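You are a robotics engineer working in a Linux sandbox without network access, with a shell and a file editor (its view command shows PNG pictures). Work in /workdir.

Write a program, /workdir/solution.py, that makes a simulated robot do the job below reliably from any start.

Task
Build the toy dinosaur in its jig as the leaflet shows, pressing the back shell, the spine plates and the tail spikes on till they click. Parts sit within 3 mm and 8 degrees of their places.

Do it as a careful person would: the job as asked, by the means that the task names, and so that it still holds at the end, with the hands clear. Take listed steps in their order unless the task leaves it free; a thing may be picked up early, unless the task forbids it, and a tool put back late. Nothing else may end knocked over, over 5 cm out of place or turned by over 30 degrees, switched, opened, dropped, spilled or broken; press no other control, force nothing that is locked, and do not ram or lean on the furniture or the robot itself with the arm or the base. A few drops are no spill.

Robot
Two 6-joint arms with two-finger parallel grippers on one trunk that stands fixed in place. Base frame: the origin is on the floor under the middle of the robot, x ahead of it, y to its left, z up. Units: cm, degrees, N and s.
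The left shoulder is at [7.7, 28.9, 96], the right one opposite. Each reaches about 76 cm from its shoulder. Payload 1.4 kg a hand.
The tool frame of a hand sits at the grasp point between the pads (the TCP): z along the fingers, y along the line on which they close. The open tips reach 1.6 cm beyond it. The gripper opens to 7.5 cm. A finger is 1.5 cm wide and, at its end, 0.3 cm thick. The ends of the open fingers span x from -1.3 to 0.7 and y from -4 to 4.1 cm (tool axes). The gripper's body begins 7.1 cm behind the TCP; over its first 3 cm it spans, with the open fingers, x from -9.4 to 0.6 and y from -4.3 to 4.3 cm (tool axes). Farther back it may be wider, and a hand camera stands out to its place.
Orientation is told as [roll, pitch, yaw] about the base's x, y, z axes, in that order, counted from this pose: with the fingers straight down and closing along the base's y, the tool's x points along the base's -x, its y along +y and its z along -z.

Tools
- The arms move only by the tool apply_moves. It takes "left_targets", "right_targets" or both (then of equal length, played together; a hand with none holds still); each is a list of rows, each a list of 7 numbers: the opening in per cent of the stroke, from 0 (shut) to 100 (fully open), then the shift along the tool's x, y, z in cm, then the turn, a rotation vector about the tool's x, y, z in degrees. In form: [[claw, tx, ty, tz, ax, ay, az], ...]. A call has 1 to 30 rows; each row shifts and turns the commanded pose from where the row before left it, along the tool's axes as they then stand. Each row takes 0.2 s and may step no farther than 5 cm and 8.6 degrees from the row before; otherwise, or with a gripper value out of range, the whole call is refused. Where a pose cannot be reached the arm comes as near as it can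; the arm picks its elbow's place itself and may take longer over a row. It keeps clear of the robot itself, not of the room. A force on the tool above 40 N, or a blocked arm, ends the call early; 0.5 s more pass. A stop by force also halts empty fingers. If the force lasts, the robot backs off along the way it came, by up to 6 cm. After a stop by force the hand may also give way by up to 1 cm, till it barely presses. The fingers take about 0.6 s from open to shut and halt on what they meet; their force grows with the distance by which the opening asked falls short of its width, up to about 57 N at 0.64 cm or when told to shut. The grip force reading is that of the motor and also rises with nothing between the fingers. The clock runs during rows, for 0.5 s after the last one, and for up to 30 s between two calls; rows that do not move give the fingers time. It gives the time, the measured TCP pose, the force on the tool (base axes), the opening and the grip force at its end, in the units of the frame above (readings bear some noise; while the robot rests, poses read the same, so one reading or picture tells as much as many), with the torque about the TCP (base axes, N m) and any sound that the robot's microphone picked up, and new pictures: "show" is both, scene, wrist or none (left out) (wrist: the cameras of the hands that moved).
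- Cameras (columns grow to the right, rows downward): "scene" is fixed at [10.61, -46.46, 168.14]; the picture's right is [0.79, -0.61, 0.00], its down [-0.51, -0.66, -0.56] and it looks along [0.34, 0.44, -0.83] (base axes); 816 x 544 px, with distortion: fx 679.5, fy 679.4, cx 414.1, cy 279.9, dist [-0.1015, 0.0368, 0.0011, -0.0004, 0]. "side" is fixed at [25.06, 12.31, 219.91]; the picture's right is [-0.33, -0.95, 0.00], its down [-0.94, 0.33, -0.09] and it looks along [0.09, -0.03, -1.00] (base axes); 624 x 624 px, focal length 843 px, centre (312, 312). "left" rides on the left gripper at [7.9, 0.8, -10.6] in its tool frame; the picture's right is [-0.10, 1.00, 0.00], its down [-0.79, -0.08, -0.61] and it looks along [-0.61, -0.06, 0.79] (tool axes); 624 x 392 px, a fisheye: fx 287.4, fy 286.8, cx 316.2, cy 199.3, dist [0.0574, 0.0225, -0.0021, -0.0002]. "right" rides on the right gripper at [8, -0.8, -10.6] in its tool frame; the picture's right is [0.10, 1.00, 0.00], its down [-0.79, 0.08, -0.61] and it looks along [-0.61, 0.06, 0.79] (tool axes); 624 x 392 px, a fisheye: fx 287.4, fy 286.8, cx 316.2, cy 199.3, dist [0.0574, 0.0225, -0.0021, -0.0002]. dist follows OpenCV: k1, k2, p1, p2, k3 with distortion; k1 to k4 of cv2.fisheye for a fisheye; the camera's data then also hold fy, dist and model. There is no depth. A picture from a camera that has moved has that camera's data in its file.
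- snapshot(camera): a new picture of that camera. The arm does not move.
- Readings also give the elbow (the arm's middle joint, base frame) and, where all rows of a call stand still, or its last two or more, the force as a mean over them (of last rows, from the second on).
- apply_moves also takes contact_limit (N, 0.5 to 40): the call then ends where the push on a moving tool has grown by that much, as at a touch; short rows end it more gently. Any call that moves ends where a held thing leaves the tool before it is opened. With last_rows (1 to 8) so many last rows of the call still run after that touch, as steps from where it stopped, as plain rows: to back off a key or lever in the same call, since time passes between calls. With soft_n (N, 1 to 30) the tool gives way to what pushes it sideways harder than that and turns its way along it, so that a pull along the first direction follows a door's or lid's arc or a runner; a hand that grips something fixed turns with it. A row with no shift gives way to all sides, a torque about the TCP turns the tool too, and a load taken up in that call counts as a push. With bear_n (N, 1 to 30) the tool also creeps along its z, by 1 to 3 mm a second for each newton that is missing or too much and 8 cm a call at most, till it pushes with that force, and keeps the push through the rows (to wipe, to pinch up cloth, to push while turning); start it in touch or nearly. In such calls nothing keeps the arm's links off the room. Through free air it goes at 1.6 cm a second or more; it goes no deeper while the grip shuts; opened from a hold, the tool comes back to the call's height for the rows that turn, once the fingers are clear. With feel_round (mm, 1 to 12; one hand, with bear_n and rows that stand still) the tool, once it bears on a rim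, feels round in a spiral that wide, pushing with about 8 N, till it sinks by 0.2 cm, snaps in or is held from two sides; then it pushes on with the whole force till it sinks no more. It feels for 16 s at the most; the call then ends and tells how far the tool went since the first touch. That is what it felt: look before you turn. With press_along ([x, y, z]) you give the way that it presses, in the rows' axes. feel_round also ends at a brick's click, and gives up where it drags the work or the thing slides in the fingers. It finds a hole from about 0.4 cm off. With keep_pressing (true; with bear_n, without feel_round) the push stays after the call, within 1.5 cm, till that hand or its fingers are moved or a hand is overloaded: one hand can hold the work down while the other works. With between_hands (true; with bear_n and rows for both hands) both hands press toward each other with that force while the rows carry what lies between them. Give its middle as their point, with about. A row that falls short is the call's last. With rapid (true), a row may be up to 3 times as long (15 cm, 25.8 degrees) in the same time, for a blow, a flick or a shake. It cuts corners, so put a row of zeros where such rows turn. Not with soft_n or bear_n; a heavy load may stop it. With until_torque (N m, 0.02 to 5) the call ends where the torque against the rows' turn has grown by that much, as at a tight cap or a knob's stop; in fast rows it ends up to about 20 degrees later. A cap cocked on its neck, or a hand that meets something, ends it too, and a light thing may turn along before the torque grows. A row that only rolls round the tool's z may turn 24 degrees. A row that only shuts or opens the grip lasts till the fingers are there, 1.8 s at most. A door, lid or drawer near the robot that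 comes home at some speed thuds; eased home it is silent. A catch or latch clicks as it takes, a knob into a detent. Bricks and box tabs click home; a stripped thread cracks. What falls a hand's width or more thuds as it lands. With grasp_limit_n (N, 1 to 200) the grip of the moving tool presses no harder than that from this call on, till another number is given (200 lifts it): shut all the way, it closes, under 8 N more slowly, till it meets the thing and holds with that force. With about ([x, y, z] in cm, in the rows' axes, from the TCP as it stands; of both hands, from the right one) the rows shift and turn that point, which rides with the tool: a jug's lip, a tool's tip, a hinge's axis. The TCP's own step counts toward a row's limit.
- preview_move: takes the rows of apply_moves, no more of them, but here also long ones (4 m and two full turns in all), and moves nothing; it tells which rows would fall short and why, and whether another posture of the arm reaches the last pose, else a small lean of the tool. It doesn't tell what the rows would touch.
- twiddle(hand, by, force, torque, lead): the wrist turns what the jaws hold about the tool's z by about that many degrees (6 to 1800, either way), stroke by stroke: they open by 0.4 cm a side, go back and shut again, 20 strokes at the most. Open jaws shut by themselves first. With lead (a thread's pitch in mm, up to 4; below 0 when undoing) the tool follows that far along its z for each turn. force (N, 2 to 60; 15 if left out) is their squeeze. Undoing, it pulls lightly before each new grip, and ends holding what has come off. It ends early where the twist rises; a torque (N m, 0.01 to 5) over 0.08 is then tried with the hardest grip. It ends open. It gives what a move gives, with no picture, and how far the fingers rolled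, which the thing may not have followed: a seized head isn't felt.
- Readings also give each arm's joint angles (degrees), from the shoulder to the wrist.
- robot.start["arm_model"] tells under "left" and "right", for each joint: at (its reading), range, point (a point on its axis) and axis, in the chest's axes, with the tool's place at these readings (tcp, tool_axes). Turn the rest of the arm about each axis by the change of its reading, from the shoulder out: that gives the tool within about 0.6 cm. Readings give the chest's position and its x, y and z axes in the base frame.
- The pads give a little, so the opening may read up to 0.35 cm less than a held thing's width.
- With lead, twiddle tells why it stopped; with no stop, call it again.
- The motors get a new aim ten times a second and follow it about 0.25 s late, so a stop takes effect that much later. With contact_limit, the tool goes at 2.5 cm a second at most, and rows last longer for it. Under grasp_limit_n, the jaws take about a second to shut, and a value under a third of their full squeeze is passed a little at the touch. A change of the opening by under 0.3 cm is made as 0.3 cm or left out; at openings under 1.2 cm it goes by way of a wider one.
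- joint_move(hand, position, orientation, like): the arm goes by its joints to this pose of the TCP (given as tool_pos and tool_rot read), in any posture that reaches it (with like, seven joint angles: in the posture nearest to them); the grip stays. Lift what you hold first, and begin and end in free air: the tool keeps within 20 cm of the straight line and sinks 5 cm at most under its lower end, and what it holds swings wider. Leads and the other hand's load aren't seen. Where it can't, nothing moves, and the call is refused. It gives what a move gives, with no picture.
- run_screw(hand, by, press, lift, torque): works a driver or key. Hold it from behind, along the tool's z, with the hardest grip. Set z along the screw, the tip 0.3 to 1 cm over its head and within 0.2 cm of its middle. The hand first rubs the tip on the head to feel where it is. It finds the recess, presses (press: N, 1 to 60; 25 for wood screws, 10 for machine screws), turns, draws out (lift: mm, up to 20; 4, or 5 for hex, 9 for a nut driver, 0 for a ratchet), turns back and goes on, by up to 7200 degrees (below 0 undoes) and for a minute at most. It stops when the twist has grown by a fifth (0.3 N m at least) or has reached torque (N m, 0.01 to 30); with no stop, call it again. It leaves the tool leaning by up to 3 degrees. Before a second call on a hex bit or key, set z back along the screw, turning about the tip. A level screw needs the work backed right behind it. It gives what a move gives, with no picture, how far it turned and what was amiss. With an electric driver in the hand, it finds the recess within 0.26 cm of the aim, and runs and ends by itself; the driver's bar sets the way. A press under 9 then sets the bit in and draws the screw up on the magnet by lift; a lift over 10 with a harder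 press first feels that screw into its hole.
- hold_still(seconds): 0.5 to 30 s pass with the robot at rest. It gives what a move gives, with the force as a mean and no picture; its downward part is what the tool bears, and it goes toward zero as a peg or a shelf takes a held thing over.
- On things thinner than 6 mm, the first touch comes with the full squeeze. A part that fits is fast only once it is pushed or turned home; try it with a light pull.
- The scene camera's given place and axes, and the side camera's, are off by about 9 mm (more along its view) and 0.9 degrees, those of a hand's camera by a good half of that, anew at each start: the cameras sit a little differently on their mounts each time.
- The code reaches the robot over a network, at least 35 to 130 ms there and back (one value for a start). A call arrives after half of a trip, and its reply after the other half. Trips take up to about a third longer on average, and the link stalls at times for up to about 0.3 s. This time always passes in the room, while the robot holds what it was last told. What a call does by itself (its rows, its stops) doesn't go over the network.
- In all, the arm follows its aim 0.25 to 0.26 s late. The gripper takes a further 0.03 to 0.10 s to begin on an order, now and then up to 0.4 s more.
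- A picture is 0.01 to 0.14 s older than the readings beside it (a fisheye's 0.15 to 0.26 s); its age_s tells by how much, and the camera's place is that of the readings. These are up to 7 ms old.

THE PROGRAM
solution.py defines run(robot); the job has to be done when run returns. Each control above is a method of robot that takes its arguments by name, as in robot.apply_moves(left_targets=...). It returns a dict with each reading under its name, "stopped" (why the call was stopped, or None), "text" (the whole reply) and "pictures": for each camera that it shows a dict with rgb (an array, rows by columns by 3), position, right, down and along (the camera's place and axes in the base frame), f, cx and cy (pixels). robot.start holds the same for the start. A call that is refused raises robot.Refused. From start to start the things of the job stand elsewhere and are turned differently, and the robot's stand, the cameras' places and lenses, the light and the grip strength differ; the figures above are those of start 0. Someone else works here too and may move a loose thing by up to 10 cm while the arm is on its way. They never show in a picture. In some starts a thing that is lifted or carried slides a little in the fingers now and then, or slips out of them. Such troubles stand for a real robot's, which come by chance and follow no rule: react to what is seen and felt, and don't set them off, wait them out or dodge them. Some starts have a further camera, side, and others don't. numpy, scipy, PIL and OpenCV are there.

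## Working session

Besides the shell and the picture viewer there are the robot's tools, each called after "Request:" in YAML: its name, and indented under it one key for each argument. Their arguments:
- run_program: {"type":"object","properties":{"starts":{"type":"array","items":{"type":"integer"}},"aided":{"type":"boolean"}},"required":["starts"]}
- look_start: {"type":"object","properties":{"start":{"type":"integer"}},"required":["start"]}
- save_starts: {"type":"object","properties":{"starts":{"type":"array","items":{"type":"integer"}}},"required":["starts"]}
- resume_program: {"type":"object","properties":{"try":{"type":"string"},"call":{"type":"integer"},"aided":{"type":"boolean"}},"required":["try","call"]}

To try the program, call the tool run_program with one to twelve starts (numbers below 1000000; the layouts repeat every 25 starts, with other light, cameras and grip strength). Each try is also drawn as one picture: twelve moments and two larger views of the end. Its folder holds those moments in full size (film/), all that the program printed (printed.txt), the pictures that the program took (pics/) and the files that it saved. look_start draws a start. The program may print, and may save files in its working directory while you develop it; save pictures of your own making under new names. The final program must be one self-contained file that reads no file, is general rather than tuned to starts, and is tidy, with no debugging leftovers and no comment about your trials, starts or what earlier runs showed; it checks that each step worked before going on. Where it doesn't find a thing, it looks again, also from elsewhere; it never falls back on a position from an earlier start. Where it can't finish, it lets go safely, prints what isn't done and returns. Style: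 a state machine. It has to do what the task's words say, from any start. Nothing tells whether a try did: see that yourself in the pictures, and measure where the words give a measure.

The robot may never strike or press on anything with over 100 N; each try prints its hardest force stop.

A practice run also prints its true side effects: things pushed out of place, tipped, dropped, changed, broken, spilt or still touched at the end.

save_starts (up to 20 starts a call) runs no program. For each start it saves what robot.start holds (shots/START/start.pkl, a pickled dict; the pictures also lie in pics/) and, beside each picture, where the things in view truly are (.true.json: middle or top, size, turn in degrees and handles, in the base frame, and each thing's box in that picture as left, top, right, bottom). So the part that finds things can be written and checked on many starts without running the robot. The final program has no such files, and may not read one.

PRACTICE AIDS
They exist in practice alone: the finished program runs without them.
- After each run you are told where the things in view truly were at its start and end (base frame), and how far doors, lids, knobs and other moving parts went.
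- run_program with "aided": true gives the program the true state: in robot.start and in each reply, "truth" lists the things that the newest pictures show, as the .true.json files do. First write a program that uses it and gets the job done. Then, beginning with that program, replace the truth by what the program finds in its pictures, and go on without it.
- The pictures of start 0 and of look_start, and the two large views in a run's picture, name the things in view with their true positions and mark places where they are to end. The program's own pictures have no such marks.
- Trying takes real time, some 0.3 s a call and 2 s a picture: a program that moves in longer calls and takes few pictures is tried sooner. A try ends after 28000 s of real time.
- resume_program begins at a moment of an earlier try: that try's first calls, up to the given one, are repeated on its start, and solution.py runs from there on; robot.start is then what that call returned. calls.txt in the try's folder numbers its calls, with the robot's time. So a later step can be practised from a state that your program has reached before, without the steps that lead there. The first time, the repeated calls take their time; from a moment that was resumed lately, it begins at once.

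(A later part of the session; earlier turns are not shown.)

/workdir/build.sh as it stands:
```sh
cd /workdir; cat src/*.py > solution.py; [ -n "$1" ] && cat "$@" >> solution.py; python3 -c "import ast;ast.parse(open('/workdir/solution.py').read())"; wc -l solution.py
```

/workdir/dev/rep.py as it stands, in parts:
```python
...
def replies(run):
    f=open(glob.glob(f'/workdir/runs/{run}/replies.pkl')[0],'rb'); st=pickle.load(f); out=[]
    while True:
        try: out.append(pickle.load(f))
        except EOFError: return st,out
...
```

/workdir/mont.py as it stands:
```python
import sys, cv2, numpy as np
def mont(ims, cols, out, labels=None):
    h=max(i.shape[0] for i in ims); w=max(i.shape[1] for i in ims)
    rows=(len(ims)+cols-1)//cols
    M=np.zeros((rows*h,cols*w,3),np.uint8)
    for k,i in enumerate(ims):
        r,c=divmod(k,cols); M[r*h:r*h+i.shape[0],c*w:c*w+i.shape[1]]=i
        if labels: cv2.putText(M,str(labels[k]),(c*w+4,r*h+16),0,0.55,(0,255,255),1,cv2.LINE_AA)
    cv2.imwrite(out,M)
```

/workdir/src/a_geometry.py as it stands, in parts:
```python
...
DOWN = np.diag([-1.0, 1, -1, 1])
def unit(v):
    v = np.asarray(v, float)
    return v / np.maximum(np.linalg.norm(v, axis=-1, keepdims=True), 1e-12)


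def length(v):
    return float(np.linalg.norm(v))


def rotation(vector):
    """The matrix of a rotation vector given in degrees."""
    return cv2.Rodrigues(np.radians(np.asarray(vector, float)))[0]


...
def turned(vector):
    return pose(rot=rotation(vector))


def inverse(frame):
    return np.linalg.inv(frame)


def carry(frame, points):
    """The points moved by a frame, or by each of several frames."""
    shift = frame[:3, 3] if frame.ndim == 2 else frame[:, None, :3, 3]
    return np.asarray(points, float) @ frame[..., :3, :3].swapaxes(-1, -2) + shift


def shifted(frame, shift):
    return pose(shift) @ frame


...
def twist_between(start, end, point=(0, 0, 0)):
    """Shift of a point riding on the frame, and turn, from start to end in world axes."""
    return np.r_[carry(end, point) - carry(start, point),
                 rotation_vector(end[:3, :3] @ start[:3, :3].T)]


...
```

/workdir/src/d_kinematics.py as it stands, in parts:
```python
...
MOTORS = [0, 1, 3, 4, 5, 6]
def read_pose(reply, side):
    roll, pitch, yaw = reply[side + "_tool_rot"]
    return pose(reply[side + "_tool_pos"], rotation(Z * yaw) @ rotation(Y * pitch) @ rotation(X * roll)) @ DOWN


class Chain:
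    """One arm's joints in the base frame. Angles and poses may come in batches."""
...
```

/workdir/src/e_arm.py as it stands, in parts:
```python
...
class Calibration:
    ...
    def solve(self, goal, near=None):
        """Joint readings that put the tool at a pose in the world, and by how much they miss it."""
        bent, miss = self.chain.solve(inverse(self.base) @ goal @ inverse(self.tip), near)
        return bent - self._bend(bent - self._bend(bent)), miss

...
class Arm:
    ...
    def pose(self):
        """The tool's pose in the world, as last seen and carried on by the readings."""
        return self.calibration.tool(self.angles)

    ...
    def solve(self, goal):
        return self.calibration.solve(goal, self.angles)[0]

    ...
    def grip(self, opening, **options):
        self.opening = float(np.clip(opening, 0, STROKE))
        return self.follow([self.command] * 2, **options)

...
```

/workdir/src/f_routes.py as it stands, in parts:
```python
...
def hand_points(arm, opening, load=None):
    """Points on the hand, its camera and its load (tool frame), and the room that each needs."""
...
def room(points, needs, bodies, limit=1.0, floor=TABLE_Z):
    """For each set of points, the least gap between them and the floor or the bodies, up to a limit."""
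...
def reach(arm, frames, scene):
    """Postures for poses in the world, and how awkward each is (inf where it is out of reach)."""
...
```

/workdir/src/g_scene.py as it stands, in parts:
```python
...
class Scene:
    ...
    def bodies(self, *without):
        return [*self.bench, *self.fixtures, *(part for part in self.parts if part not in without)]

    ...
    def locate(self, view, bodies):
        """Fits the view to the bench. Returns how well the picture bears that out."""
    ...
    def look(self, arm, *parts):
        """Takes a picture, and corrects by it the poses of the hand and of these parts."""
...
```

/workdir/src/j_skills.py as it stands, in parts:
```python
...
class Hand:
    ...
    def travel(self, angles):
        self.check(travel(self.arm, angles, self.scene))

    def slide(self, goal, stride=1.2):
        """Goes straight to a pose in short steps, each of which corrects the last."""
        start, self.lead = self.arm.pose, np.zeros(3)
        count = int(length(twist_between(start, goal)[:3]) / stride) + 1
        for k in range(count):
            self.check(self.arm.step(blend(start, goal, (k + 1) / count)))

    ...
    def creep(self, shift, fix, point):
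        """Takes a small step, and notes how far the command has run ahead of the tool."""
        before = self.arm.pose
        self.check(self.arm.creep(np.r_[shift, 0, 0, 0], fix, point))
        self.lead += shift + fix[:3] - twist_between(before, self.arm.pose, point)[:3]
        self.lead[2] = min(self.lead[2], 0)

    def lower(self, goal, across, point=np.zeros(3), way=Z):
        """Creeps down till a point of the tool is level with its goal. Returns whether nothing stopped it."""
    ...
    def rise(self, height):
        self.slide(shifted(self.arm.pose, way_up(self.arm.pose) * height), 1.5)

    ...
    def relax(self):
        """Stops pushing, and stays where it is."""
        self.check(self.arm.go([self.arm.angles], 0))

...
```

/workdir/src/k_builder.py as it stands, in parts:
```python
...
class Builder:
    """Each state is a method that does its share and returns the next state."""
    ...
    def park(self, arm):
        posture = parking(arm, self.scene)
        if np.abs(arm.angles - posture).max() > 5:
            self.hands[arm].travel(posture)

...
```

```bash
cd /workdir && cat ex/zlog.py ex/exp7.py dev/rep.py dev/trk.py; grep -h " press " runs/027_*/log.txt | cut -c1-150
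```

```text
# ---- development harness (not part of the final program)
import pickle, time, traceback, os, glob, io
np.set_printoptions(precision=2, suppress=True, linewidth=200)
_run = run
class Recorder:
    def __init__(self, robot):
        self.robot, self.start, self.Refused = robot, robot.start, robot.Refused
        self.file = open('replies.pkl', 'wb'); self.n = 0; self.pics = 0; self.log = open('log.txt', 'w'); self.time = 0
        pickle.dump(robot.start, self.file)
    def __getattr__(self, name):
        def call(**kw):
            if self.n > globals().get('LIMIT', 4500): raise RuntimeError('call limit')
            try: reply = getattr(self.robot, name)(**kw)
            except self.Refused as e:
                pickle.dump((name, kw, str(e)), self.file); note('REFUSED', name, str(e)[:200]); raise
            self.n += 1; self.pics += len(reply.get('pictures', {})); self.time = reply.get('time')
            slim = dict(reply); slim['pictures'] = {k: {a: (cv2.imencode('.png', b, [cv2.IMWRITE_PNG_COMPRESSION, 1])[1] if a == 'rgb' else b) for a, b in p.items()} for k, p in reply.get('pictures', {}).items()}
            pickle.dump((name, kw, slim), self.file); self.file.flush()
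            if reply.get('stopped') or reply.get('heard') or 'out of reach' in reply['text']:
                note('  !', name, reply.get('stopped'), reply.get('heard'), reply['text'][:reply['text'].find('time:')][:260].replace('\n', ' '))
            return reply
        return call
def note(*words):
    print('%d %.0fs' % (REC.n, REC.time or 0), *words, file=REC.log, flush=True)
def pictures(): return REC.n
def show(t): return '[%s|%s]' % (' '.join('%.1f' % (10 * v) for v in t[:3]), ' '.join('%.1f' % v for v in t[3:]))
class Saver(pickle.Pickler):
    def persistent_id(self, o):
        if o is REC: return ('robot',)
        if isinstance(o, type) and globals().get(o.__name__) is o: return ('class', o.__name__)
        if isinstance(o, Shape):
            for k, v in SHAPES.items():
                if v is o: return ('shape', k)
        if isinstance(o, dict) and 'pictures' in o and 'text' in o: return ('reply', {k: v for k, v in o.items() if k != 'pictures'})
class Loader(pickle.Unpickler):
    def persistent_load(self, p):
        return REC if p[0] == 'robot' else globals()[p[1]] if p[0] == 'class' else SHAPES[p[1]] if p[0] == 'shape' else p[1]
def checkpoint(builder, state):
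    note('STATE', state.__name__, 'cpu %.0f' % time.process_time())
    if state.__name__ in ('prepare', 'survey'): return
    with open('states.pkl', 'ab') as f:
        b = io.BytesIO(); Saver(b).dump(builder); pickle.dump((REC.n, REC.time, state.__name__, b.getvalue()), f)
def saved(path):
    with open(path, 'rb') as f:
        while True:
            try: yield pickle.load(f)
            except EOFError: return
def run(robot):
    global REC
    REC = Recorder(robot); t0 = time.time()
    try:
        if robot.start['time'] > 0:
            REC.time = robot.start['time']
            for path in sorted(glob.glob('/workdir/runs/*/states.pkl'), key=os.path.getmtime)[::-1]:
                hit = [s for s in saved(path) if abs(s[1] - REC.time) < .06]
                if hit:
                    builder = Loader(io.BytesIO(hit[0][3])).load()
                    if any(np.abs(np.array(robot.start[a.side + '_joint angles'])[MOTORS] - a.angles).max() > 1 for a in builder.arms): continue
                    for a in builder.arms: a.__dict__.setdefault('sounds', [])
                    for h in builder.hands.values(): h.lead = np.zeros(3); h.trace = []
                    for s in builder.scene.sites: s.__dict__.setdefault('snaps', s.__dict__.get('clicks'))
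                    builder.__dict__.setdefault('may_press', True); builder.setbacks = 0; builder.move = builder.move if hit[0][2] in ('fetch', 'deliver') else None
                    if 'hack' in globals(): hack(builder, hit[0][0])
                    REC.n = hit[0][0]; builder.run(getattr(builder, hit[0][2])); break
            else: print('no checkpoint at', REC.time)
        else: _run(REC)
    except Exception: note(traceback.format_exc()); print(traceback.format_exc()[-200:])
    print('calls %d pics %d sim %.0f cpu %.0f wall %.0f' % (REC.n, REC.pics, REC.time or 0, time.process_time(), time.time() - t0))


LIMIT = 3200
from lib import *
def replies(run):
    f=open(glob.glob(f'/workdir/runs/{run}/replies.pkl')[0],'rb'); st=pickle.load(f); out=[]
    while True:
        try: out.append(pickle.load(f))
        except EOFError: return st,out
def picture(out,n):
    p=dict(list(out[n-1][2]['pictures'].values())[0]); p['rgb']=cv2.imdecode(p['rgb'],1); return p
def joint_history(run,side):
    st,out=replies(run); ch=Chain(st,side); cmd=None; H=[]
    for i,(name,kw,r) in enumerate(out):
        if isinstance(r,str): continue
        q=ch.solve(read_pose(r,side),np.array(r[side+'_joint angles'])[MOTORS])[0]
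        if name=='joint_move' and kw['hand']==side:
            ro,pi,ya=kw['orientation']; cmd=pose(kw['position'],rotation(Z*ya)@rotation(Y*pi)@rotation(X*ro))@DOWN; n=1
        elif side+'_targets' in kw and cmd is not None:
            n=0
            for row in kw[side+'_targets']: cmd=cmd@pose(row[1:4],rotation(row[4:])); n+=any(abs(v)>0 for v in row[1:])
        else: continue
        H.append((i+1,n,ch.solve(cmd,q)[0],q,r))
    return ch,H
import io
def state(run,n):
    class L(pickle.Unpickler):
        def persistent_load(s,p): return None if p[0]=='robot' else globals()[p[1]] if p[0]=='class' else SHAPES[p[1]] if p[0]=='shape' else p[1]
    f=open(f'/workdir/runs/{run}/states.pkl','rb'); best=None
    while True:
        try: s=pickle.load(f)
        except EOFError: break
        if s[0]<=n: best=s
    return L(io.BytesIO(best[3])).load()
def view_at(b,out,n):
    r=out[n-1][2]; side=list(r['pictures'])[0]; arm=[a for a in b.arms if a.side==side][0]; arm.read(r)
    v=View(picture(out,n),arm.pose@arm.mount,arm.balance); v.pivot=inverse(arm.mount)[:3,3]; v.riders=gripper(inverse(arm.mount),arm.width); v.prior=(v.pose,np.linalg.inv(arm.calibration.doubt()))
    return arm,v
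if __name__=='__main__':
    from plot import grid
    st,out=replies(sys.argv[1]); ims=[picture(out,int(n))['rgb'][:,:,::-1] for n in sys.argv[2:]]
    cv2.imwrite('/workdir/v/a.png',grid(ims,min(len(ims),2 if len(ims)<5 else 3)))
# trk.py RUN offset a b : believed tool position and rows per call
from rep import *
run,off,a,z=sys.argv[1],*map(int,sys.argv[2:5]); st,out=replies(run); b=state(run,a)
for n in range(a,z+1):
    name,kw,r=out[n-1-off]; side='left' if 'left_targets' in kw or kw.get('hand')=='left' else 'right'; arm=b.arms[side=='right']; arm.read(r)
    rows=np.array(kw.get(side+'_targets',[[0]*7]))
    print(n,side[0],len(rows),'%.1f'%np.linalg.norm(rows[:,1:4],axis=1).sum(),arm.angles.round(1),carry(arm.pose,Z*1.6).round(2),np.round(r[side+'_wrist_force']),r[side+'_width'])
556 582s   press 20 [-0.7 -0.3 -3.8|0.1 -0.0 -0.0] [0.0, 0.0, 22.5] ['snap']
618 645s   press 16 [-0.9 -3.6 -7.8|-1.1 0.3 -0.3] [-2.4, -2.4, 15.8] ['snap']
677 707s   press 16 [-1.2 -2.8 -6.2|-0.9 0.1 -0.1] [0.7, 1.6, 17.1] ['snap']
737 763s   press 16 [-0.2 -2.3 -4.5|-0.7 0.0 -0.2] [-0.6, -1.1, 17.0] ['snap']
798 838s   press 16 [-1.4 -1.2 -5.9|-0.5 0.2 0.0] [-4.5, -5.1, 13.0] ['snap']
849 887s   press 12 [-0.9 -1.0 -3.7|-0.2 0.2 0.2] [-3.0, -2.3, 14.4] ['snap']
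1059 1121s   press 32 [-26.0 20.8 -53.0|5.8 5.4 0.0] [-1.8, 0.3, 7.6] []
879 1024s   press 20 [-2.3 2.2 -3.9|0.7 0.3 -0.4] [-4.4, 3.1, 23.7] ['snap']
615 669s   press 20 [-1.1 -0.2 -2.6|0.1 -0.0 -0.1] [-0.6, 0.2, 23.9] ['snap']
670 729s   press 16 [-2.1 -3.5 -6.8|-1.1 0.7 0.2] [-3.6, -5.1, 16.7] ['snap']
765 825s   press 12 [-0.8 1.5 -1.9|0.3 -0.2 -0.1] [-0.4, 0.8, 18.0] ['snap']
831 905s   press 16 [-1.6 -3.0 -5.0|-0.9 0.4 0.0] [0.0, 1.6, 17.3] ['snap']
988 1058s   press 12 [-1.0 -1.4 -4.1|-0.3 0.2 0.1] [0.9, 2.8, 14.0] ['snap']
1046 1114s   press 16 [-1.4 -1.2 -5.1|-0.5 0.3 0.3] [2.3, 1.9, 18.5] ['snap']
1108 1182s   press 6 [-0.6 0.7 -1.9|0.2 0.1 -0.0] [-2.9, -0.1, 12.2] ['snap']
1168 1245s   press 16 [-1.4 -1.4 -4.6|-0.4 0.4 -0.1] [0.6, 1.1, 17.9] ['snap']
1586 1663s   press 32 [-4.3 -4.0 -11.6|-1.0 1.0 0.0] [0.0, 0.5, 31.4] []
602 730s   press 20 [-2.8 -0.0 -5.8|-0.1 0.2 0.1] [1.2, -0.4, 22.7] ['snap']
653 785s   press 16 [-3.5 1.4 -4.8|0.5 1.0 0.2] [-0.3, 0.0, 17.7] ['snap']
712 846s   press 12 [-2.2 0.9 -3.8|0.2 0.3 0.0] [-0.5, -0.1, 16.0] ['snap']
767 909s   press 16 [-1.9 -2.9 -5.4|-1.0 0.4 -0.1] [-3.2, -3.8, 18.2] ['snap']
826 978s   press 12 [-1.0 -2.8 -3.9|-0.7 0.2 -0.1] [-2.7, -2.6, 13.7] ['snap']
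973 1141s   press 16 [-0.9 -2.8 -4.6|-0.8 0.2 -0.1] [-2.9, -3.0, 16.6] ['snap']
1030 1209s   press 16 [-2.7 1.5 -5.4|0.5 0.8 0.2] [0.1, 1.0, 19.1] ['snap']
1088 1275s   press 16 [-1.4 -1.6 -4.3|-0.5 0.2 0.0] [-2.9, -2.3, 16.2] ['snap']
1208 1415s   press 16 [-0.7 -0.8 -3.8|-0.4 0.4 0.0] [2.4, 2.2, 18.8] ['snap']
1266 1486s   press 12 [-2.7 -1.5 -4.9|-0.9 0.7 0.5] [-0.4, -1.5, 15.0] ['snap']
1369 1614s   press 12 [-3.6 -1.2 -5.3|-0.5 0.6 0.2] [-2.2, -1.8, 14.8] ['snap']
1128 1316s   press 24 [-5.2 1.6 -8.8|0.4 1.1 -0.1] [-0.1, -0.9, 24.4] ['snap']
1272 1478s   press 32 [-6.8 3.0 -15.4|0.9 1.7 -0.2] [-1.2, -0.3, 30.1] []
1412 1628s   press 16 [-2.6 1.2 -4.9|0.3 0.7 0.1] [1.2, 0.0, 18.1] ['snap']
1528 1758s   press 16 [-2.8 0.6 -5.1|0.1 0.4 0.0] [-3.6, 1.6, 17.8] ['snap']
1681 1909s   press 12 [-4.1 -0.9 -7.0|0.0 0.9 0.3] [3.3, 0.8, 13.3] ['snap']
1757 1982s   press 12 [-2.6 -2.6 -9.0|-0.9 0.7 -0.2] [4.4, 1.0, 12.6] ['snap']
```

```bash
cd /workdir && for d in runs/027_*; do echo $d $(tail -2 $d/printed.txt | cut -c1-200 | tail -1) ; grep "  ! " $d/log.txt | grep -v "None \['\|None snap\|heard" | cut -c1-230 | grep -v snap | head -6; done; grep -h STATE runs/027_start29/log.txt | head -8; nproc; cat dev/lib.py
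```

```text
runs/027_start26 calls 1355 pics 170 sim 1512 cpu 96 wall 2039
909 952s   ! apply_moves stopped in row 2 (right hand): the arm was blocked (hand on something outside); the commanded pose is now the measured one None 
947 997s   ! apply_moves stopped in row 2 (right hand): the arm was blocked (hand on something outside); the commanded pose is now the measured one None 
973 1022s   ! apply_moves stopped in row 2 (right hand): the arm was blocked (hand on something outside); the commanded pose is now the measured one None 
1186 1332s   ! apply_moves stopped in row 2 (right hand): the arm was blocked (hand on something outside); the commanded pose is now the measured one None 
1236 1386s   ! apply_moves stopped in row 2 (right hand): the arm was blocked (hand on something outside); the commanded pose is now the measured one None 
1267 1414s   ! apply_moves stopped in row 2 (right hand): the arm was blocked (hand on something outside); the commanded pose is now the measured one None 
runs/027_start27 calls 1262 pics 132 sim 1398 cpu 131 wall 1849
195 238s   ! apply_moves stopped in row 1 (left hand): the force on the tool passed its limit at 40 N (the readings are from after the stop); the commanded pose is now the measured one None 
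888 1036s   ! apply_moves None thud, thud 
938 1088s   ! apply_moves stopped in row 2 (right hand): the arm was blocked; the commanded pose is now the measured one None 
969 1118s   ! apply_moves stopped in row 2 (right hand): the arm was blocked; the commanded pose is now the measured one None 
1008 1153s   ! apply_moves stopped in row 2 (right hand): the arm was blocked; the commanded pose is now the measured one None 
1045 1188s   ! apply_moves stopped in row 2 (right hand): the arm was blocked; the commanded pose is now the measured one None 
runs/027_start28 calls 1990 pics 280 sim 2515 cpu 157 wall 3028
802 870s   ! apply_moves None None 
1554 1634s   ! apply_moves stopped in row 1 (right hand): the force on the tool passed its limit at 40 N (the readings are from after the stop); the commanded pose is now the measured one None 
runs/027_start29 calls 1563 pics 191 sim 1848 cpu 111 wall 2340
1517 1792s   ! apply_moves None None 
1518 1793s   ! apply_moves None None 
1554 1840s   ! apply_moves None None 
1555 1841s   ! apply_moves None None 
1556 1842s   ! apply_moves None None 
1557 1843s   ! apply_moves None None 
runs/027_start30 calls 564 pics 73 sim 618 cpu 106 wall 857
553 610s   ! apply_moves None None 
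554 610s   ! apply_moves None None 
555 611s   ! apply_moves None None 
556 612s   ! apply_moves None None 
557 612s   ! apply_moves None None 
558 613s   ! apply_moves None None 
runs/027_start33 calls 2019 pics 243 sim 2323 cpu 323 wall 3141
962 1088s   ! apply_moves stopped in row 1 (left hand): the force on the tool passed its limit at 40 N (the readings are from after the stop); the commanded pose is now the measured one None 
0 0s STATE prepare cpu 1
24 26s STATE survey cpu 2
50 76s STATE search cpu 13
73 132s STATE choose cpu 15
73 132s STATE fetch cpu 16
90 156s STATE deliver cpu 17
97 177s STATE recover cpu 19
102 182s STATE replan cpu 19
2
import sys,glob,pickle,os,json,time
sys.path.insert(0,'/workdir')
os.environ.setdefault('OMP_NUM_THREADS','1'); os.environ.setdefault('OPENBLAS_NUM_THREADS','1')
for _f in sorted(glob.glob('/workdir/src/*.py')): exec(compile(open(_f).read(),_f,'exec'))
from mont import mont
np.set_printoptions(precision=3,suppress=True,linewidth=170)
def campose(p):
    u,_,v=np.linalg.svd(np.array([p['right'],p['down'],p['along']]).T); return pose(p['position'],u@v)
def greyworld(rgb):
    c=chroma(rgb[::3,::3].astype(float)).reshape(-1,2); b=rgb[::3,::3].mean(2).ravel()
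    c=c[(b>90)&(b<235)]; m=np.zeros(2)
    for r in (.2,.12,.07,.05):
        k=np.linalg.norm(c-m,axis=1)<r
        if k.sum()>50: m=np.median(c[k],0)
    return m
def draw(view,outlines,scale=3,box=None,found=False,gamma=.8):
    if box is None:
        P=np.vstack([view.project(carry(o.body.pose,o.points)) for o in outlines]); box=np.r_[P.min(0)-8,P.max(0)+8]
    x0,y0,x1,y1=np.clip(box,0,[624,392,624,392]).astype(int)
    im=(255*np.clip(view.image[y0:y1,x0:x1,::-1]/255,0,1)**gamma).astype(np.uint8)
    if scale>20: scale=scale/max(im.shape[:2])
    im=cv2.resize(im,None,fx=scale,fy=scale,interpolation=cv2.INTER_CUBIC)
    for o in outlines:
        for p,s in zip(view.project(carry(o.body.pose,o.points)),o.support):
            q=((p-[x0,y0]+.5)*scale-.5)*16
            cv2.circle(im,(int(q[0]),int(q[1])),14,(255,255,0) if s>.3 else (0,0,255),-1,cv2.LINE_AA,4)
    return im
def note(*w): pass
def pictures(): return 0
def show(t): return '[%s|%s]' % (' '.join('%.1f' % (10 * v) for v in t[:3]), ' '.join('%.1f' % v for v in t[3:]))
def checkpoint(*a): pass
```

```bash
cd /workdir && cat src/c_fitting.py
```

```text
# ---------------------------------------------------------------- pictures and fitting

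LENS_CIRCLE = 345
EDGE_SWELL = 0.3
MODEL_ERROR = 0.02


class View:
    """One picture of a hand camera, with the camera's pose in the world."""

    def __init__(self, picture, frame, balance=(0.0, 0.0)):
        rgb = picture["rgb"].astype(np.float32)
        balanced = (rgb + 10) * np.exp(-np.insert(balance, 1, 0.0)).astype(np.float32) - 10
        self.image = balanced + np.maximum(rgb - balanced, 0) * np.clip((rgb - 225) / 30, 0, 1)
        self.focal = np.array([picture["f"], picture.get("fy", picture["f"])])
        self.middle = np.array([picture["cx"], picture["cy"]])
        self.bend = np.r_[picture["dist"][3::-1], 1.0]
        self.size = np.array(self.image.shape[1::-1])
        self.pose = frame
        self.pivot = np.array([0.0, 0.0, 13.0])
        self.prior = None
        self.riders = []

    @property
    def eye(self):
        return self.pose[:3, 3]

    @property
    def blockers(self):
        """The bodies that ride with the camera, placed in the world."""
        return [Body(rider.shape, self.pose @ rider.pose) for rider in self.riders]

    def project(self, points):
        local = (points - self.eye) @ self.pose[:3, :3]
        across = np.maximum(np.hypot(local[..., 0], local[..., 1]), 1e-9)
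        angle = np.minimum(np.arctan2(across, local[..., 2]), 1.5)
        scale = angle * np.polyval(self.bend, angle ** 2) / across
        return local[..., :2] * scale[..., None] * self.focal + self.middle

    def rays(self, pixels):
        flat = (np.asarray(pixels, float) - self.middle) / self.focal
        radius = np.maximum(np.linalg.norm(flat, axis=-1, keepdims=True), 1e-9)
        angle = radius
        for _ in range(8):
            angle = radius / np.polyval(self.bend, angle ** 2)
        return np.concatenate([flat / radius * np.sin(angle), np.cos(angle)], -1) @ self.pose[:3, :3].T

    def on_level(self, pixels, height):
        rays = self.rays(pixels)
        return self.eye + rays * ((height - self.eye[2]) / np.minimum(rays[..., 2:], -1e-3))

    def contains(self, pixels, margin=4):
        inside = ((pixels > margin) & (pixels < self.size - 1 - margin)).all(-1)
        return inside & (np.linalg.norm(pixels - self.size / 2, axis=-1) < LENS_CIRCLE - margin)

    def faces(self, body, within=55):
        return length(body.centre - self.eye) < within and self.contains(self.project(body.centre), -15)

    def sample(self, pixels):
        pixels = pixels.astype(np.float32)
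        return cv2.remap(self.image, pixels[..., 0], pixels[..., 1], cv2.INTER_LINEAR,
                         borderMode=cv2.BORDER_REPLICATE)

    def covered_by(self, bodies):
        """The pixels that the bodies' silhouettes cover."""
        canvas = np.zeros(self.image.shape[:2], np.uint8)
        for body in bodies:
            fill_silhouette(canvas, body.shape, self.project(carry(body.pose, body.shape.corners)))
        return canvas

    def open_pixels(self):
        """The pixels that neither the hand nor the lens's rim hides."""
        pixels = np.mgrid[:self.size[0], :self.size[1]].T
        return self.contains(pixels, 1) & (cv2.dilate(self.covered_by(self.blockers), np.ones((7, 7))) == 0)

    def paints(self):
        """The likeliest paint of each pixel, or -1."""
        smooth = cv2.GaussianBlur(self.image, (0, 0), 0.6)
        cells = chroma_cells(chroma(smooth))
        return np.where(glare(smooth) > 0.5, GLARE, LIKELIEST_PAINT[cells[..., 0], cells[..., 1]])


def fill_silhouette(canvas, shape, pixels):
    for piece in np.split((np.clip(pixels, -3000, 3000) * 8).astype(np.int32), shape.breaks):
        cv2.fillConvexPoly(canvas, cv2.convexHull(piece), 1, shift=3)
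    return canvas


def first_hit(bodies, eye, rays):
    """Distance, paint and index of the body that each ray meets first."""
    depth, paint, which = np.full(len(rays), np.inf), np.full(len(rays), -1), np.full(len(rays), -1)
    for index, body in enumerate(bodies):
        to_centre = body.centre - eye
        ahead, spare = rays @ to_centre, to_centre @ to_centre - body.shape.radius ** 2
        near = np.nonzero((spare < 0) | (ahead > 0) & (ahead ** 2 > spare))[0]
        if len(near):
            met, colour = body.shape.first_hit(carry(inverse(body.pose), eye), rays[near] @ body.pose[:3, :3])
            first = met < depth[near]
            near = near[first]
            depth[near], paint[near], which[near] = met[first], colour[first], index
    return depth, paint, which


class Outline:
    """The points of a body's contour that a view should show, and the edges found near them."""

    def __init__(self, view, body, scene, most=400):
        self.view, self.body, shape = view, body, body.shape
        eye = carry(inverse(body.pose), view.eye)
        start, end = shape.vertices[shape.edges[:, 0]], shape.vertices[shape.edges[:, 1]]
        facing = ((eye - start)[:, None] * shape.sides).sum(2) > 0
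        edge = np.nonzero(np.where(shape.is_rim, facing[:, 0], facing[:, 0] != facing[:, 1]))[0]
        start, end = start[edge], end[edge]
        spans = np.cumsum(np.linalg.norm(unit(start - eye) - unit(end - eye), axis=1)) * view.focal[0]
        self.spacing = max(1.5, spans[-1] / (3 * most))
        marks = np.arange(self.spacing / 2, spans[-1], self.spacing)
        slot = np.searchsorted(spans, marks)
        share = 1 - (spans[slot] - marks) / np.diff(spans, prepend=0)[slot]
        edge, along = edge[slot], (end - start)[slot]
        points = start[slot] + along * share[:, None]
        rim = shape.is_rim[edge]
        outward = unit(np.cross(along, points - eye))
        hint = np.where(rim[:, None], shape.sides[edge, 1], shape.sides[edge].sum(1))
        outward *= np.sign((outward * hint).sum(1))[:, None]
        outward = outward @ body.pose[:3, :3].T

        world = carry(body.pose, points)
        keep = np.nonzero(view.contains(view.project(world)))[0]
        keep = keep[self._visible(world[keep], outward[keep], rim[keep], shape.edge_paints[edge[keep]], scene)]
        if len(keep) > most:
            self.spacing *= len(keep) / most
            keep = keep[np.linspace(0, len(keep) - 1, most).astype(int)]
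        self.points, self.edge, self.share, self.rim = points[keep], edge[keep], share[keep], rim[keep]
        self.paint = shape.edge_paints[self.edge]
        self.pixels = view.project(world[keep])
        tangent = unit(view.project(world[keep] + 0.01 * unit(along[keep]) @ body.pose[:3, :3].T) - self.pixels)
        normals = tangent[:, ::-1] * [1, -1]
        push = view.project(world[keep] + 0.01 * outward[keep]) - self.pixels
        self.normals = normals * np.sign((normals * push).sum(1))[:, None]
        self.swell = 0.0
        self.support = np.zeros(len(keep))

    def __len__(self):
        return len(self.points)

    def _visible(self, world, outward, rim, paint, scene):
        eye = self.view.eye
        distance = np.linalg.norm(world - eye, axis=1)
        pixel = distance / self.view.focal[0]
        step = outward * (np.where(rim, 0.8, 1.6) * pixel)[:, None]
        bodies = [self.body] + [b for b in scene if b is not self.body] + self.view.blockers
        hits = first_hit(bodies, eye, unit(np.vstack([world - step, world + step]) - eye))
        (near, far), (own_paint, other_paint), (owner, other) = (h.reshape(2, -1) for h in hits)
        slack = 0.12 + 6 * pixel
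        clear = (owner == 0) & (own_paint == paint) & (far > distance - slack)
        return clear & np.where(rim, (near > distance - slack) & (other == 0) & (other_paint == paint),
                                (other_paint != paint) & (near > distance - 3 * slack))

    def search(self, reach):
        """Finds the likeliest edges within reach (pixels) along each normal."""
        step = 0.5 if reach <= 8 else 1.0
        gap = int(round(2 / step))
        offsets = np.arange(-reach - 3, reach + 3.01, step)
        line = self.pixels[:, None] + offsets[:, None] * self.normals[:, None]
        side = (self.normals[:, ::-1] * [1, -1])[:, None]
        profile = sum(self.view.sample(line + k * side) for k in (-1, 0, 1)) / 3
        slope = ndimage.gaussian_filter1d(profile, 0.8 / step, axis=1, order=1) / step
        inner, outer = np.roll(profile, gap, 1), np.roll(profile, -gap, 1)
        grey = slope.mean(2)
        strength = np.sqrt(0.5 * grey ** 2 + 2 * ((slope - grey[..., None]) ** 2).sum(2))
        contrast = strength / ((inner + outer).mean(2) / 2 + 25)
        within, beyond = paint_match(inner, self.paint[:, None], 0.6), paint_match(outer, self.paint[:, None])
        score = contrast ** 2 / (contrast ** 2 + 0.03 ** 2) * np.where(
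            self.rim[:, None], within * (grey < 0), within * (1 - 0.8 * beyond))
        before, after = np.roll(strength, 1, 1), np.roll(strength, -1, 1)
        score *= (strength > before) & (strength >= after) & (np.abs(offsets) <= reach)
        score *= self.view.contains(line, 1)
        best = np.argsort(-score, axis=1)[:, :3]
        refined = offsets + step * np.clip((after - before) / np.maximum(
            4 * strength - 2 * (before + after), 1e-6), -0.5, 0.5)
        self.found = np.take_along_axis(refined, best, 1)
        self.scores = np.take_along_axis(score, best, 1)

    def equations(self, spread):
        """World points, their pixel gradients, the misses and the weights at this spread."""
        view, world = self.view, carry(self.body.pose, self.points)
        pixels = view.project(world + 1e-3 * np.vstack([np.zeros(3), np.eye(3)])[:, None])
        across = ((pixels - self.pixels) * self.normals).sum(2)
        gradient = (across[1:] - across[0]).T * 1e3
        misses = self.found - (across[0] + self.swell * ~self.rim)[:, None]
        spread = np.hypot(spread, MODEL_ERROR * np.linalg.norm(gradient, axis=1))
        odds = self.scores * np.exp(-0.5 * (misses / spread[:, None]) ** 2)
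        self.support = odds.max(1)
        total = odds.sum(1) + 1e-12
        weight = total / (total + 0.15) * min(self.spacing, 8) / 8 / (0.45 * spread) ** 2
        return world, gradient, (odds * misses).sum(1) / total, weight


def adjust(outlines, free, spread):
    """One Gauss-Newton step on the free views and bodies. Returns their joint weight matrix."""
    size = 6 * len(free)
    normal, rhs = np.eye(size + len(outlines)) * 1e-6, np.zeros(size + len(outlines))
    slots = {id(item): 6 * k for k, item in enumerate(free)}
    for k, outline in enumerate(outlines):
        world, gradient, miss, weight = outline.equations(spread)
        columns, blocks = [size + k], [~outline.rim[:, None]]
        for item, sign in ((outline.body, 1), (outline.view, -1)):
            if id(item) in slots:
                lever = np.radians(np.cross(world - carry(item.pose, item.pivot), gradient))
                columns += range(slots[id(item)], slots[id(item)] + 6)
                blocks += [sign * gradient, sign * lever]
        jacobian = np.hstack(blocks)
        normal[np.ix_(columns, columns)] += jacobian.T @ (jacobian * weight[:, None])
        rhs[columns] += jacobian.T @ (miss * weight)
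        normal[size + k, size + k] += EDGE_SWELL ** -2
        rhs[size + k] -= outline.swell * EDGE_SWELL ** -2
    for k, item in enumerate(free):
        expected, weights = item.prior
        normal[6 * k:6 * k + 6, 6 * k:6 * k + 6] += weights
        rhs[6 * k:6 * k + 6] += weights @ twist_between(item.pose, expected, item.pivot)
    step = np.linalg.solve(normal, rhs)
    for k, item in enumerate(free):
        item.pose = twisted(item.pose, step[6 * k:6 * k + 6], carry(item.pose, item.pivot))
    for k, outline in enumerate(outlines):
        outline.swell += step[size + k]
    return normal


def fit(pairs, free, scene, reaches=(10, 4), most=400):
    """Moves the free views and bodies till each (view, body) pair's contour lies on the edges."""
    for reach in reaches:
        outlines = [o for o in (Outline(view, body, scene, most) for view, body in pairs) if len(o)]
        for outline in outlines:
            outline.search(reach)
        for spread in np.geomspace(0.6 * reach, max(0.8, 0.12 * reach), 6):
            normal = adjust(outlines, free, spread)
    covariance = np.linalg.inv(normal)
    for k, item in enumerate(free):
        item.covariance = covariance[6 * k:6 * k + 6, 6 * k:6 * k + 6]
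    return outlines


def support(outlines, body=None):
    """The share of the expected contour that the pictures bear out."""
    chosen = [o for o in outlines if body is None or o.body is body]
    return sum(o.support.sum() * o.spacing for o in chosen) / max(sum(len(o) * o.spacing for o in chosen), 20)


def pan_onto(view, bodies, scene, reach):
    """Turns the view by the shift of the whole picture that puts most contour on edges."""
    outlines = [o for o in (Outline(view, body, scene, 150) for body in bodies) if len(o)]
    if not outlines:
        return
    for outline in outlines:
        outline.search(reach)
    normals, found, pixels = (np.vstack([getattr(o, key) for o in outlines]) for key in ("normals", "found", "pixels"))
    scores = np.vstack([o.scores * o.spacing for o in outlines])
    shifts = np.array(list(itertools.product(np.arange(-reach, reach + 1, 2.0), repeat=2)))
    votes = (scores * np.exp(-0.5 * ((found - (shifts @ normals.T)[..., None]) / 4) ** 2)).max(2).sum(1)
    middle = pixels.mean(0)
    turn = np.degrees(np.cross(view.rays(middle + shifts[votes.argmax()]), view.rays(middle)))
    view.pose = twisted(view.pose, np.r_[0, 0, 0, turn], view.eye)
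```

```bash
cd /workdir/dev && cat > blk.py <<'E'
from rep import *
for run in sys.argv[1:]:
  st,out=replies(run)
  for side in ('left','right'):
    ch=Chain(st,side); cmd=None; best=None
    for i,(name,kw,r) in enumerate(out):
        if isinstance(r,str): continue
        meas=read_pose(r,side)
        if name=='joint_move' and kw['hand']==side:
            ro,pi,ya=kw['orientation']; cmd=pose(kw['position'],rotation(Z*ya)@rotation(Y*pi)@rotation(X*ro))@DOWN; continue
        elif side+'_targets' in kw and cmd is not None:
            rows=kw[side+'_targets']
            for row in rows: cmd=cmd@pose(row[1:4],rotation(row[4:]))
        else: continue
        q=ch.solve(meas,np.array(r[side+'_joint angles'])[MOTORS])[0]; t=twist_between(meas,cmd); L=length(t[:3])
        if r['stopped']:
            print(run[-2:],side[0],i+1,'STOP',len(rows),'lead %.1f cm %.0f deg'%(L,length(t[3:])),(ch.solve(cmd,q)[0]-q).round(0),'prev %.1f'%pl, r['stopped'][:60]); cmd=meas
        elif 'out of reach' in r['text']: cmd=None
        elif r.get('heard') and 'snap' in str(r['heard']) or L>11: print(run[-2:],side[0],i+1,'ok',len(rows),'lead %.1f cm %.0f deg'%(L,length(t[3:])),(ch.solve(cmd,q)[0]-q).round(0),r.get('heard'))
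        pl=L
E
python3 blk.py 027_start26 027_start27 027_start29 027_start33 | cut -c1-150
```

```text
26 l 556 ok 2 lead 6.3 cm 7 deg [-0.  6.  4. -4. -4. -0.] snap
26 r 618 ok 2 lead 9.9 cm 16 deg [0. 6. 4. 5. 3. 0.] snap
26 r 677 ok 2 lead 9.8 cm 16 deg [-0.  6.  3.  6.  3. -0.] snap
26 r 737 ok 2 lead 8.4 cm 12 deg [-0.  6.  4.  2.  2. -0.] snap
26 r 798 ok 2 lead 6.3 cm 9 deg [-0.  5.  3.  1.  0. -0.] snap
26 r 849 ok 2 lead 5.5 cm 7 deg [-0.  5.  3.  0.  1. -0.] snap
26 r 909 STOP 2 lead 13.0 cm 22 deg [ 0.  7.  5. 10.  1. -0.] prev 9.4 stopped in row 2 (right hand): the arm was blocked (hand on 
26 r 947 STOP 2 lead 12.3 cm 21 deg [ 0.  7.  4. 10.  2.  0.] prev 8.8 stopped in row 2 (right hand): the arm was blocked (hand on 
26 r 973 STOP 2 lead 12.5 cm 21 deg [-0.  6.  4. 11.  2. -0.] prev 8.8 stopped in row 2 (right hand): the arm was blocked (hand on 
26 r 1185 ok 2 lead 11.4 cm 18 deg [-1.  7.  4.  6.  4. -0.] None
26 r 1186 STOP 2 lead 14.3 cm 23 deg [-1.  9.  4.  9.  5. -0.] prev 11.4 stopped in row 2 (right hand): the arm was blocked (hand on 
26 r 1235 ok 2 lead 11.9 cm 19 deg [-0.  8.  3.  8.  2.  0.] None
26 r 1236 STOP 2 lead 14.8 cm 24 deg [-1. 10.  4. 10.  2.  1.] prev 11.9 stopped in row 2 (right hand): the arm was blocked (hand on 
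26 r 1266 ok 2 lead 11.6 cm 19 deg [-1.  8.  2.  8.  2.  0.] None
26 r 1267 STOP 2 lead 14.7 cm 24 deg [-1.  9.  4. 10.  3.  0.] prev 11.6 stopped in row 2 (right hand): the arm was blocked (hand on 
26 r 1295 ok 2 lead 11.6 cm 19 deg [-0.  7.  3.  8.  4.  0.] None
26 r 1296 STOP 2 lead 14.5 cm 24 deg [-1.  9.  4. 10.  5.  0.] prev 11.6 stopped in row 2 (right hand): the arm was blocked (hand on 
26 r 1327 ok 2 lead 12.2 cm 18 deg [-1.  8.  5.  5.  5.  0.] None
26 r 1328 ok 2 lead 14.2 cm 21 deg [-1.  8.  7.  5.  5.  0.] None
26 r 1329 STOP 2 lead 16.9 cm 26 deg [-1. 10.  7.  8.  7.  1.] prev 14.2 stopped in row 2 (right hand): the arm was blocked (hand on 
27 l 195 STOP 1 lead 4.2 cm 5 deg [ 0.  2.  4. -1. -2.  1.] prev 6.0 stopped in row 1 (left hand): the force on the tool passed i
27 l 879 ok 2 lead 11.5 cm 17 deg [0. 9. 4. 2. 9. 0.] snap
27 r 936 ok 2 lead 11.1 cm 17 deg [-0.  8.  2.  6.  6. -1.] None
27 r 937 ok 2 lead 13.2 cm 20 deg [-0.  9.  4.  7.  7. -1.] None
27 r 938 STOP 2 lead 16.3 cm 26 deg [ 0. 11.  4.  9. 10. -1.] prev 13.2 stopped in row 2 (right hand): the arm was blocked; the comm
27 r 968 ok 2 lead 12.3 cm 19 deg [ 0.  8.  4.  7.  5. -0.] None
27 r 969 STOP 2 lead 15.3 cm 24 deg [ 0.  9.  6.  7.  8. -0.] prev 12.3 stopped in row 2 (right hand): the arm was blocked; the comm
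27 r 1006 ok 2 lead 11.7 cm 18 deg [ 0.  8.  4.  6.  5. -0.] None
27 r 1007 ok 2 lead 13.9 cm 21 deg [ 0.  9.  4.  7.  7. -0.] None
27 r 1008 STOP 2 lead 17.0 cm 27 deg [ 0. 11.  5.  9.  9. -0.] prev 13.9 stopped in row 2 (right hand): the arm was blocked; the comm
27 r 1044 ok 2 lead 13.0 cm 20 deg [-0.  8.  4.  7.  6. -0.] None
27 r 1045 STOP 2 lead 16.0 cm 25 deg [ 0. 11.  4.  9.  9. -1.] prev 13.0 stopped in row 2 (right hand): the arm was blocked; the comm
27 r 1090 ok 2 lead 12.0 cm 18 deg [ 0.  8.  4.  6.  6. -0.] None
27 r 1091 STOP 2 lead 15.1 cm 23 deg [ 0.  9.  5.  7.  8. -1.] prev 12.0 stopped in row 2 (right hand): the arm was blocked; the comm
27 r 1126 ok 2 lead 12.4 cm 19 deg [0. 8. 4. 7. 6. 0.] None
27 r 1127 STOP 2 lead 15.5 cm 25 deg [ 0. 10.  4.  9.  8. -0.] prev 12.4 stopped in row 2 (right hand): the arm was blocked; the comm
27 r 1163 ok 2 lead 11.7 cm 18 deg [ 0.  8.  4.  6.  5. -0.] None
27 r 1164 ok 2 lead 13.7 cm 21 deg [ 0.  9.  4.  7.  6. -0.] None
27 r 1165 STOP 2 lead 16.9 cm 26 deg [ 0. 11.  6.  8.  9. -1.] prev 13.7 stopped in row 2 (right hand): the arm was blocked; the comm
27 r 1201 ok 2 lead 12.5 cm 19 deg [ 0.  8.  5.  6.  6. -0.] None
27 r 1202 STOP 2 lead 15.5 cm 24 deg [ 0. 10.  5.  8.  8. -0.] prev 12.5 stopped in row 2 (right hand): the arm was blocked; the comm
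27 r 1240 ok 2 lead 12.9 cm 20 deg [ 0.  9.  4.  7.  6. -0.] None
27 r 1241 STOP 2 lead 16.0 cm 25 deg [ 0. 11.  5.  8.  8. -0.] prev 12.9 stopped in row 2 (right hand): the arm was blocked; the comm
29 l 602 ok 2 lead 6.2 cm 10 deg [-0.  6.  4. -1. -4.  0.] snap
29 l 653 ok 2 lead 6.4 cm 12 deg [-0.  4.  3.  2.  6. -0.] snap
29 l 712 ok 2 lead 5.3 cm 10 deg [0. 4. 3. 3. 3. 0.] snap
29 l 1030 ok 2 lead 5.8 cm 12 deg [0. 4. 3. 1. 8. 0.] snap
29 r 767 ok 2 lead 10.7 cm 17 deg [-0.  7.  4.  6.  3.  0.] snap
29 r 826 ok 3 lead 8.2 cm 13 deg [-0.  6.  3.  4.  2. -0.] snap
29 r 973 ok 2 lead 8.9 cm 13 deg [-0.  6.  4.  3.  1.  0.] snap
29 r 1088 ok 2 lead 7.7 cm 11 deg [-0.  6.  4.  1.  0.  0.] snap
29 r 1208 ok 2 lead 6.7 cm 8 deg [ 0.  6.  3. -1. -1.  0.] snap
29 r 1266 ok 3 lead 9.2 cm 17 deg [-0.  4.  3. 10. -5.  0.] snap
29 r 1369 ok 3 lead 10.1 cm 19 deg [-0.  5.  2. 11. -3. -0.] snap
33 l 962 STOP 1 lead 0.4 cm 2 deg [ 0.  1. -1.  1.  1.  1.] prev 1.3 stopped in row 1 (left hand): the force on the tool passed i
33 l 1128 ok 2 lead 10.4 cm 16 deg [-0.  8.  5.  3.  6. -0.] snap
33 l 1272 ok 2 lead 11.4 cm 18 deg [-0.  9.  5.  2.  8. -0.] None
33 l 1273 ok 1 lead 9.5 cm 14 deg [-0.  8.  5.  0.  6. -0.] snap
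33 l 1412 ok 2 lead 7.4 cm 12 deg [0. 6. 3. 2. 2. 0.] snap
33 l 1528 ok 2 lead 7.3 cm 11 deg [0. 6. 3. 2. 0. 0.] snap
33 r 1681 ok 3 lead 11.3 cm 18 deg [-0.  6.  4.  8.  5. -0.] snap
33 r 1757 ok 3 lead 9.7 cm 16 deg [0. 5. 4. 6. 4. 0.] snap
```

```bash
cd /workdir/dev && ls ../runs | tail -12; python3 - <<'E'
from rep import *
st,out=replies('026_start26')
for i,(name,kw,r) in enumerate(out):
    if not isinstance(r,str) and r['stopped']:
        print(i+565,r['text'][:200])
        for j in range(i-6,i+1):
            n,k,rr=out[j]; side='left' if 'left_targets' in k else 'right'; rows=np.array(k[side+'_targets']); print('  ',len(rows),np.linalg.norm(rows[:,1:4].sum(0)).round(1),np.linalg.norm(rows[:,4:].sum(0)).round(1),rr[side+'_wrist_force'],rr[side+'_joint angles'],rr['time'])
st,out=replies('027_start26')
for i in (908,1328):
        for j in range(i-5,i+1):
            n,k,rr=out[j]; side='left' if 'left_targets' in k else 'right'; rows=np.array(k[side+'_targets']); print('  ',len(rows),np.linalg.norm(rows[:,1:4].sum(0)).round(1),np.linalg.norm(rows[:,4:].sum(0)).round(1),rr[side+'_wrist_force'],rr[side+'_joint angles'],rr['time'])
        print()
E
```

```text
021_start26
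022_start26
023_start26
024_start26
025_start26
026_start26
027_start26
027_start27
027_start28
027_start29
027_start30
027_start33
778 time: 842.0
left_tool_pos: [39.42, -5.2, 79.79]
left_tool_rot: [-4.3, 64.2, -167.9]
left_wrist_force: [-0.8, 0.5, 2.2]
left_ft_torque: [-0.03, -0.01, 0.02]
left_width: 1.06
left_grasp_force: 52.5
left
   1 0.2 0.0 [-1.7, 4.6, 3.4] [66.5, 60.1, 0.0, 90.4, 16.5, 151.1, -107.3] 835.4
   3 3.8 7.3 [-0.5, 4.0, 9.1] [66.6, 60.4, 0.0, 90.2, 16.6, 151.0, -107.0] 836.6
   3 3.8 7.3 [-2.5, 3.7, 16.1] [66.6, 60.7, 0.0, 89.8, 17.3, 150.8, -106.6] 837.7
   2 2.5 4.8 [-1.3, 2.2, 18.1] [66.7, 60.8, 0.0, 89.8, 17.5, 150.6, -106.6] 838.7
   2 2.5 4.8 [-0.4, -0.2, 22.2] [66.7, 60.8, 0.0, 90.2, 17.2, 150.5, -106.5] 839.6
   2 2.4 4.8 [-1.4, -2.0, 24.3] [66.6, 60.7, 0.0, 91.1, 15.7, 150.3, -106.8] 840.6
   2 2.5 4.9 [-0.8, 0.5, 2.2] [66.7, 60.5, 0.0, 91.3, 15.2, 153.6, -106.6] 842.0
887 time: 980.1
left_tool_pos: [39.33, -5.12, 79.83]
left_tool_rot: [-5.1, 62.0, -169.9]
left_wrist_force: [-0.6, -0.1, 3.0]
left_ft_torque: [-0.03, -0.01, 0.06]
left_width: 1.06
left_grasp_force: 51.5
le
   1 0.2 0.0 [-0.9, 3.4, 3.2] [66.5, 57.7, 0.0, 94.1, 12.8, 148.9, -109.1] 973.5
   3 3.7 7.4 [-0.6, 2.8, 8.5] [66.6, 57.9, 0.0, 94.0, 13.1, 148.4, -109.0] 974.6
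   3 3.7 7.4 [-1.0, 3.2, 14.5] [66.6, 58.3, 0.0, 93.6, 13.7, 148.4, -108.9] 975.8
   2 2.5 4.9 [-1.2, 1.5, 16.4] [66.5, 58.5, 0.0, 93.4, 13.8, 148.4, -108.9] 976.7
   2 2.5 4.9 [-1.1, 3.0, 22.4] [66.6, 58.7, 0.0, 93.2, 14.3, 148.3, -108.8] 977.7
   2 2.5 4.9 [-2.3, 3.6, 26.1] [66.5, 58.9, 0.0, 93.0, 14.6, 148.2, -108.7] 978.7
   2 2.5 4.8 [-0.6, -0.1, 3.0] [66.6, 58.7, 0.0, 93.5, 14.0, 151.2, -108.4] 980.1
932 time: 1033.1
left_tool_pos: [39.58, -5.27, 80.28]
left_tool_rot: [-5.5, 53.5, -170.8]
left_wrist_force: [-0.3, 1.3, 2.1]
left_ft_torque: [-0.07, -0.06, 0.06]
left_width: 1.06
left_grasp_force: 52.3
le
   1 0.1 0.0 [-1.4, 3.1, 3.5] [65.2, 54.2, 0.0, 92.5, 20.3, 140.7, -108.8] 1026.4
   3 3.8 7.2 [-1.1, -0.2, 9.3] [65.1, 54.2, 0.0, 92.7, 19.9, 140.3, -109.0] 1027.6
   3 3.8 7.2 [-0.6, 2.0, 15.3] [65.1, 54.3, 0.0, 92.9, 19.8, 140.2, -109.0] 1028.7
   2 2.5 4.8 [-1.4, 1.9, 19.0] [65.2, 54.4, 0.0, 92.9, 20.0, 140.1, -109.0] 1029.7
   2 2.5 4.7 [-1.5, 2.3, 22.0] [65.2, 54.6, 0.0, 92.7, 20.5, 139.9, -109.0] 1030.7
   2 2.4 4.7 [-0.6, 3.5, 26.8] [65.3, 55.2, 0.0, 92.0, 22.0, 139.8, -108.7] 1031.6
   2 2.2 4.4 [-0.3, 1.3, 2.1] [65.3, 54.9, 0.0, 92.4, 21.3, 142.8, -108.4] 1033.1
   1 0.2 0.0 [1.9, 0.9, 1.8] [49.2, 62.9, 0.0, 49.7, 36.6, 66.2, -35.7] 946.3
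   1 0.1 0.0 [2.7, 2.1, 2.6] [49.1, 62.9, 0.0, 49.7, 36.5, 66.2, -35.7] 947.0
   1 0.1 0.0 [2.2, 0.5, 2.2] [49.2, 62.9, 0.0, 49.8, 36.5, 66.3, -35.7] 947.8
   3 4.7 7.5 [2.2, 2.5, 5.0] [49.1, 63.9, 0.0, 49.7, 36.4, 67.8, -35.7] 949.1
   3 4.4 7.2 [-1.3, -0.2, 11.0] [49.0, 64.1, 0.0, 49.7, 36.7, 67.9, -35.7] 950.3
   2 2.8 4.7 [0.8, 0.7, 1.8] [49.0, 64.1, 0.0, 49.5, 35.6, 67.8, -35.5] 951.8

   3 4.3 6.7 [5.4, 6.6, 8.0] [49.9, 66.5, 0.0, 43.6, 43.5, 65.2, -31.9] 1464.3
   3 4.1 6.5 [-6.0, -3.5, 10.5] [50.2, 67.2, 0.0, 43.8, 44.3, 66.3, -32.2] 1465.5
   2 2.4 3.5 [-2.5, -1.3, 14.7] [50.3, 67.6, 0.0, 43.4, 44.7, 66.5, -32.4] 1466.4
   2 2.5 4.0 [-2.9, 0.4, 19.7] [50.3, 67.6, 0.0, 43.5, 44.8, 66.6, -32.5] 1467.4
   2 2.5 4.0 [-3.4, 0.5, 21.7] [50.5, 68.6, 0.0, 42.1, 46.4, 67.1, -32.8] 1468.3
   2 2.2 3.2 [-0.6, 0.5, 3.0] [51.0, 68.3, 0.0, 42.8, 44.5, 66.7, -33.4] 1469.7
```

```bash
cd /workdir && cat > ex/exp8.py <<'E'
LIMIT = 3200
def touch_test(self):
    scene = self.scene
    for arm in self.arms[:1]:
        hand = self.hands[arm]
        self.park(arm.partner)
        arm.grip(0, grasp_limit_n=200)
        for lean in (0, -55, 45, -30, 0, -55, 45):
            options = []
            for x, y, yaw in itertools.product((-12, -9, 9, 12), (-4, 4, 12, 20), range(0, 360, 30)):
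                tool = pose((x, y, 0.3)) @ turned(Z * yaw) @ turned(Y * lean) @ DOWN @ pose((0.42 * np.sign(lean), 0, -1.63))
                pts, needs = hand_points(arm, 0)
                if room(carry(shifted(tool, Z * 1.0)[None], pts), needs, scene.bodies(), 1.0)[0] < 0.6: continue
                if room(carry(tool[None], pts), needs, scene.bodies()[:1] + scene.bodies()[2:], 2.0, -9)[0] < 1.5: continue
                c = reach(arm, np.array([tool, shifted(tool, Z * 3)]), scene)[1].sum()
                view_dir = (tool @ arm.mount)[:3, 2]
                options.append((c - 0.5 * unit(-np.array([x, y - 5, 0.])) @ view_dir, len(options), tool))
            c, _, tool = min(options)
            if not np.isfinite(c): print('no', lean); continue
            hand.travel(arm.calibration.solve(shifted(tool, Z * 3))[0])
            scene.look(arm)
            hand.slide(shifted(tool, Z * 1.2))
            point = np.array([-0.42 * np.sign(lean), 0, 1.63])
            hand.lower(shifted(tool, Z * 0.4), 0.3, point)
            scene.look(arm)
            low = lambda t: carry(t, [(0.42, 0, 1.63), (-0.42, 0, 1.63)])[:, 2].min()
            zs = []
            for k in range(14):
                hand.creep(-0.12 * Z, np.zeros(6), point); zs.append(low(arm.pose))
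            view = arm.view(); q = scene.locate(view, scene.bodies())
            print('lean', lean, 'front' if carry(tool, (0.42, 0, 1.63))[2] < carry(tool, (-0.42, 0, 1.63))[2] else 'back', 'q %.2f' % q, 'seen %.2f' % low(view.pose @ inverse(arm.mount)), np.round(zs, 2), arm.reply['left_wrist_force'][2])
            hand.relax(); hand.rise(3)
Builder.choose = touch_test
E
bash build.sh ex/zlog.py ex/exp8.py
```

```text
2431 solution.py
```

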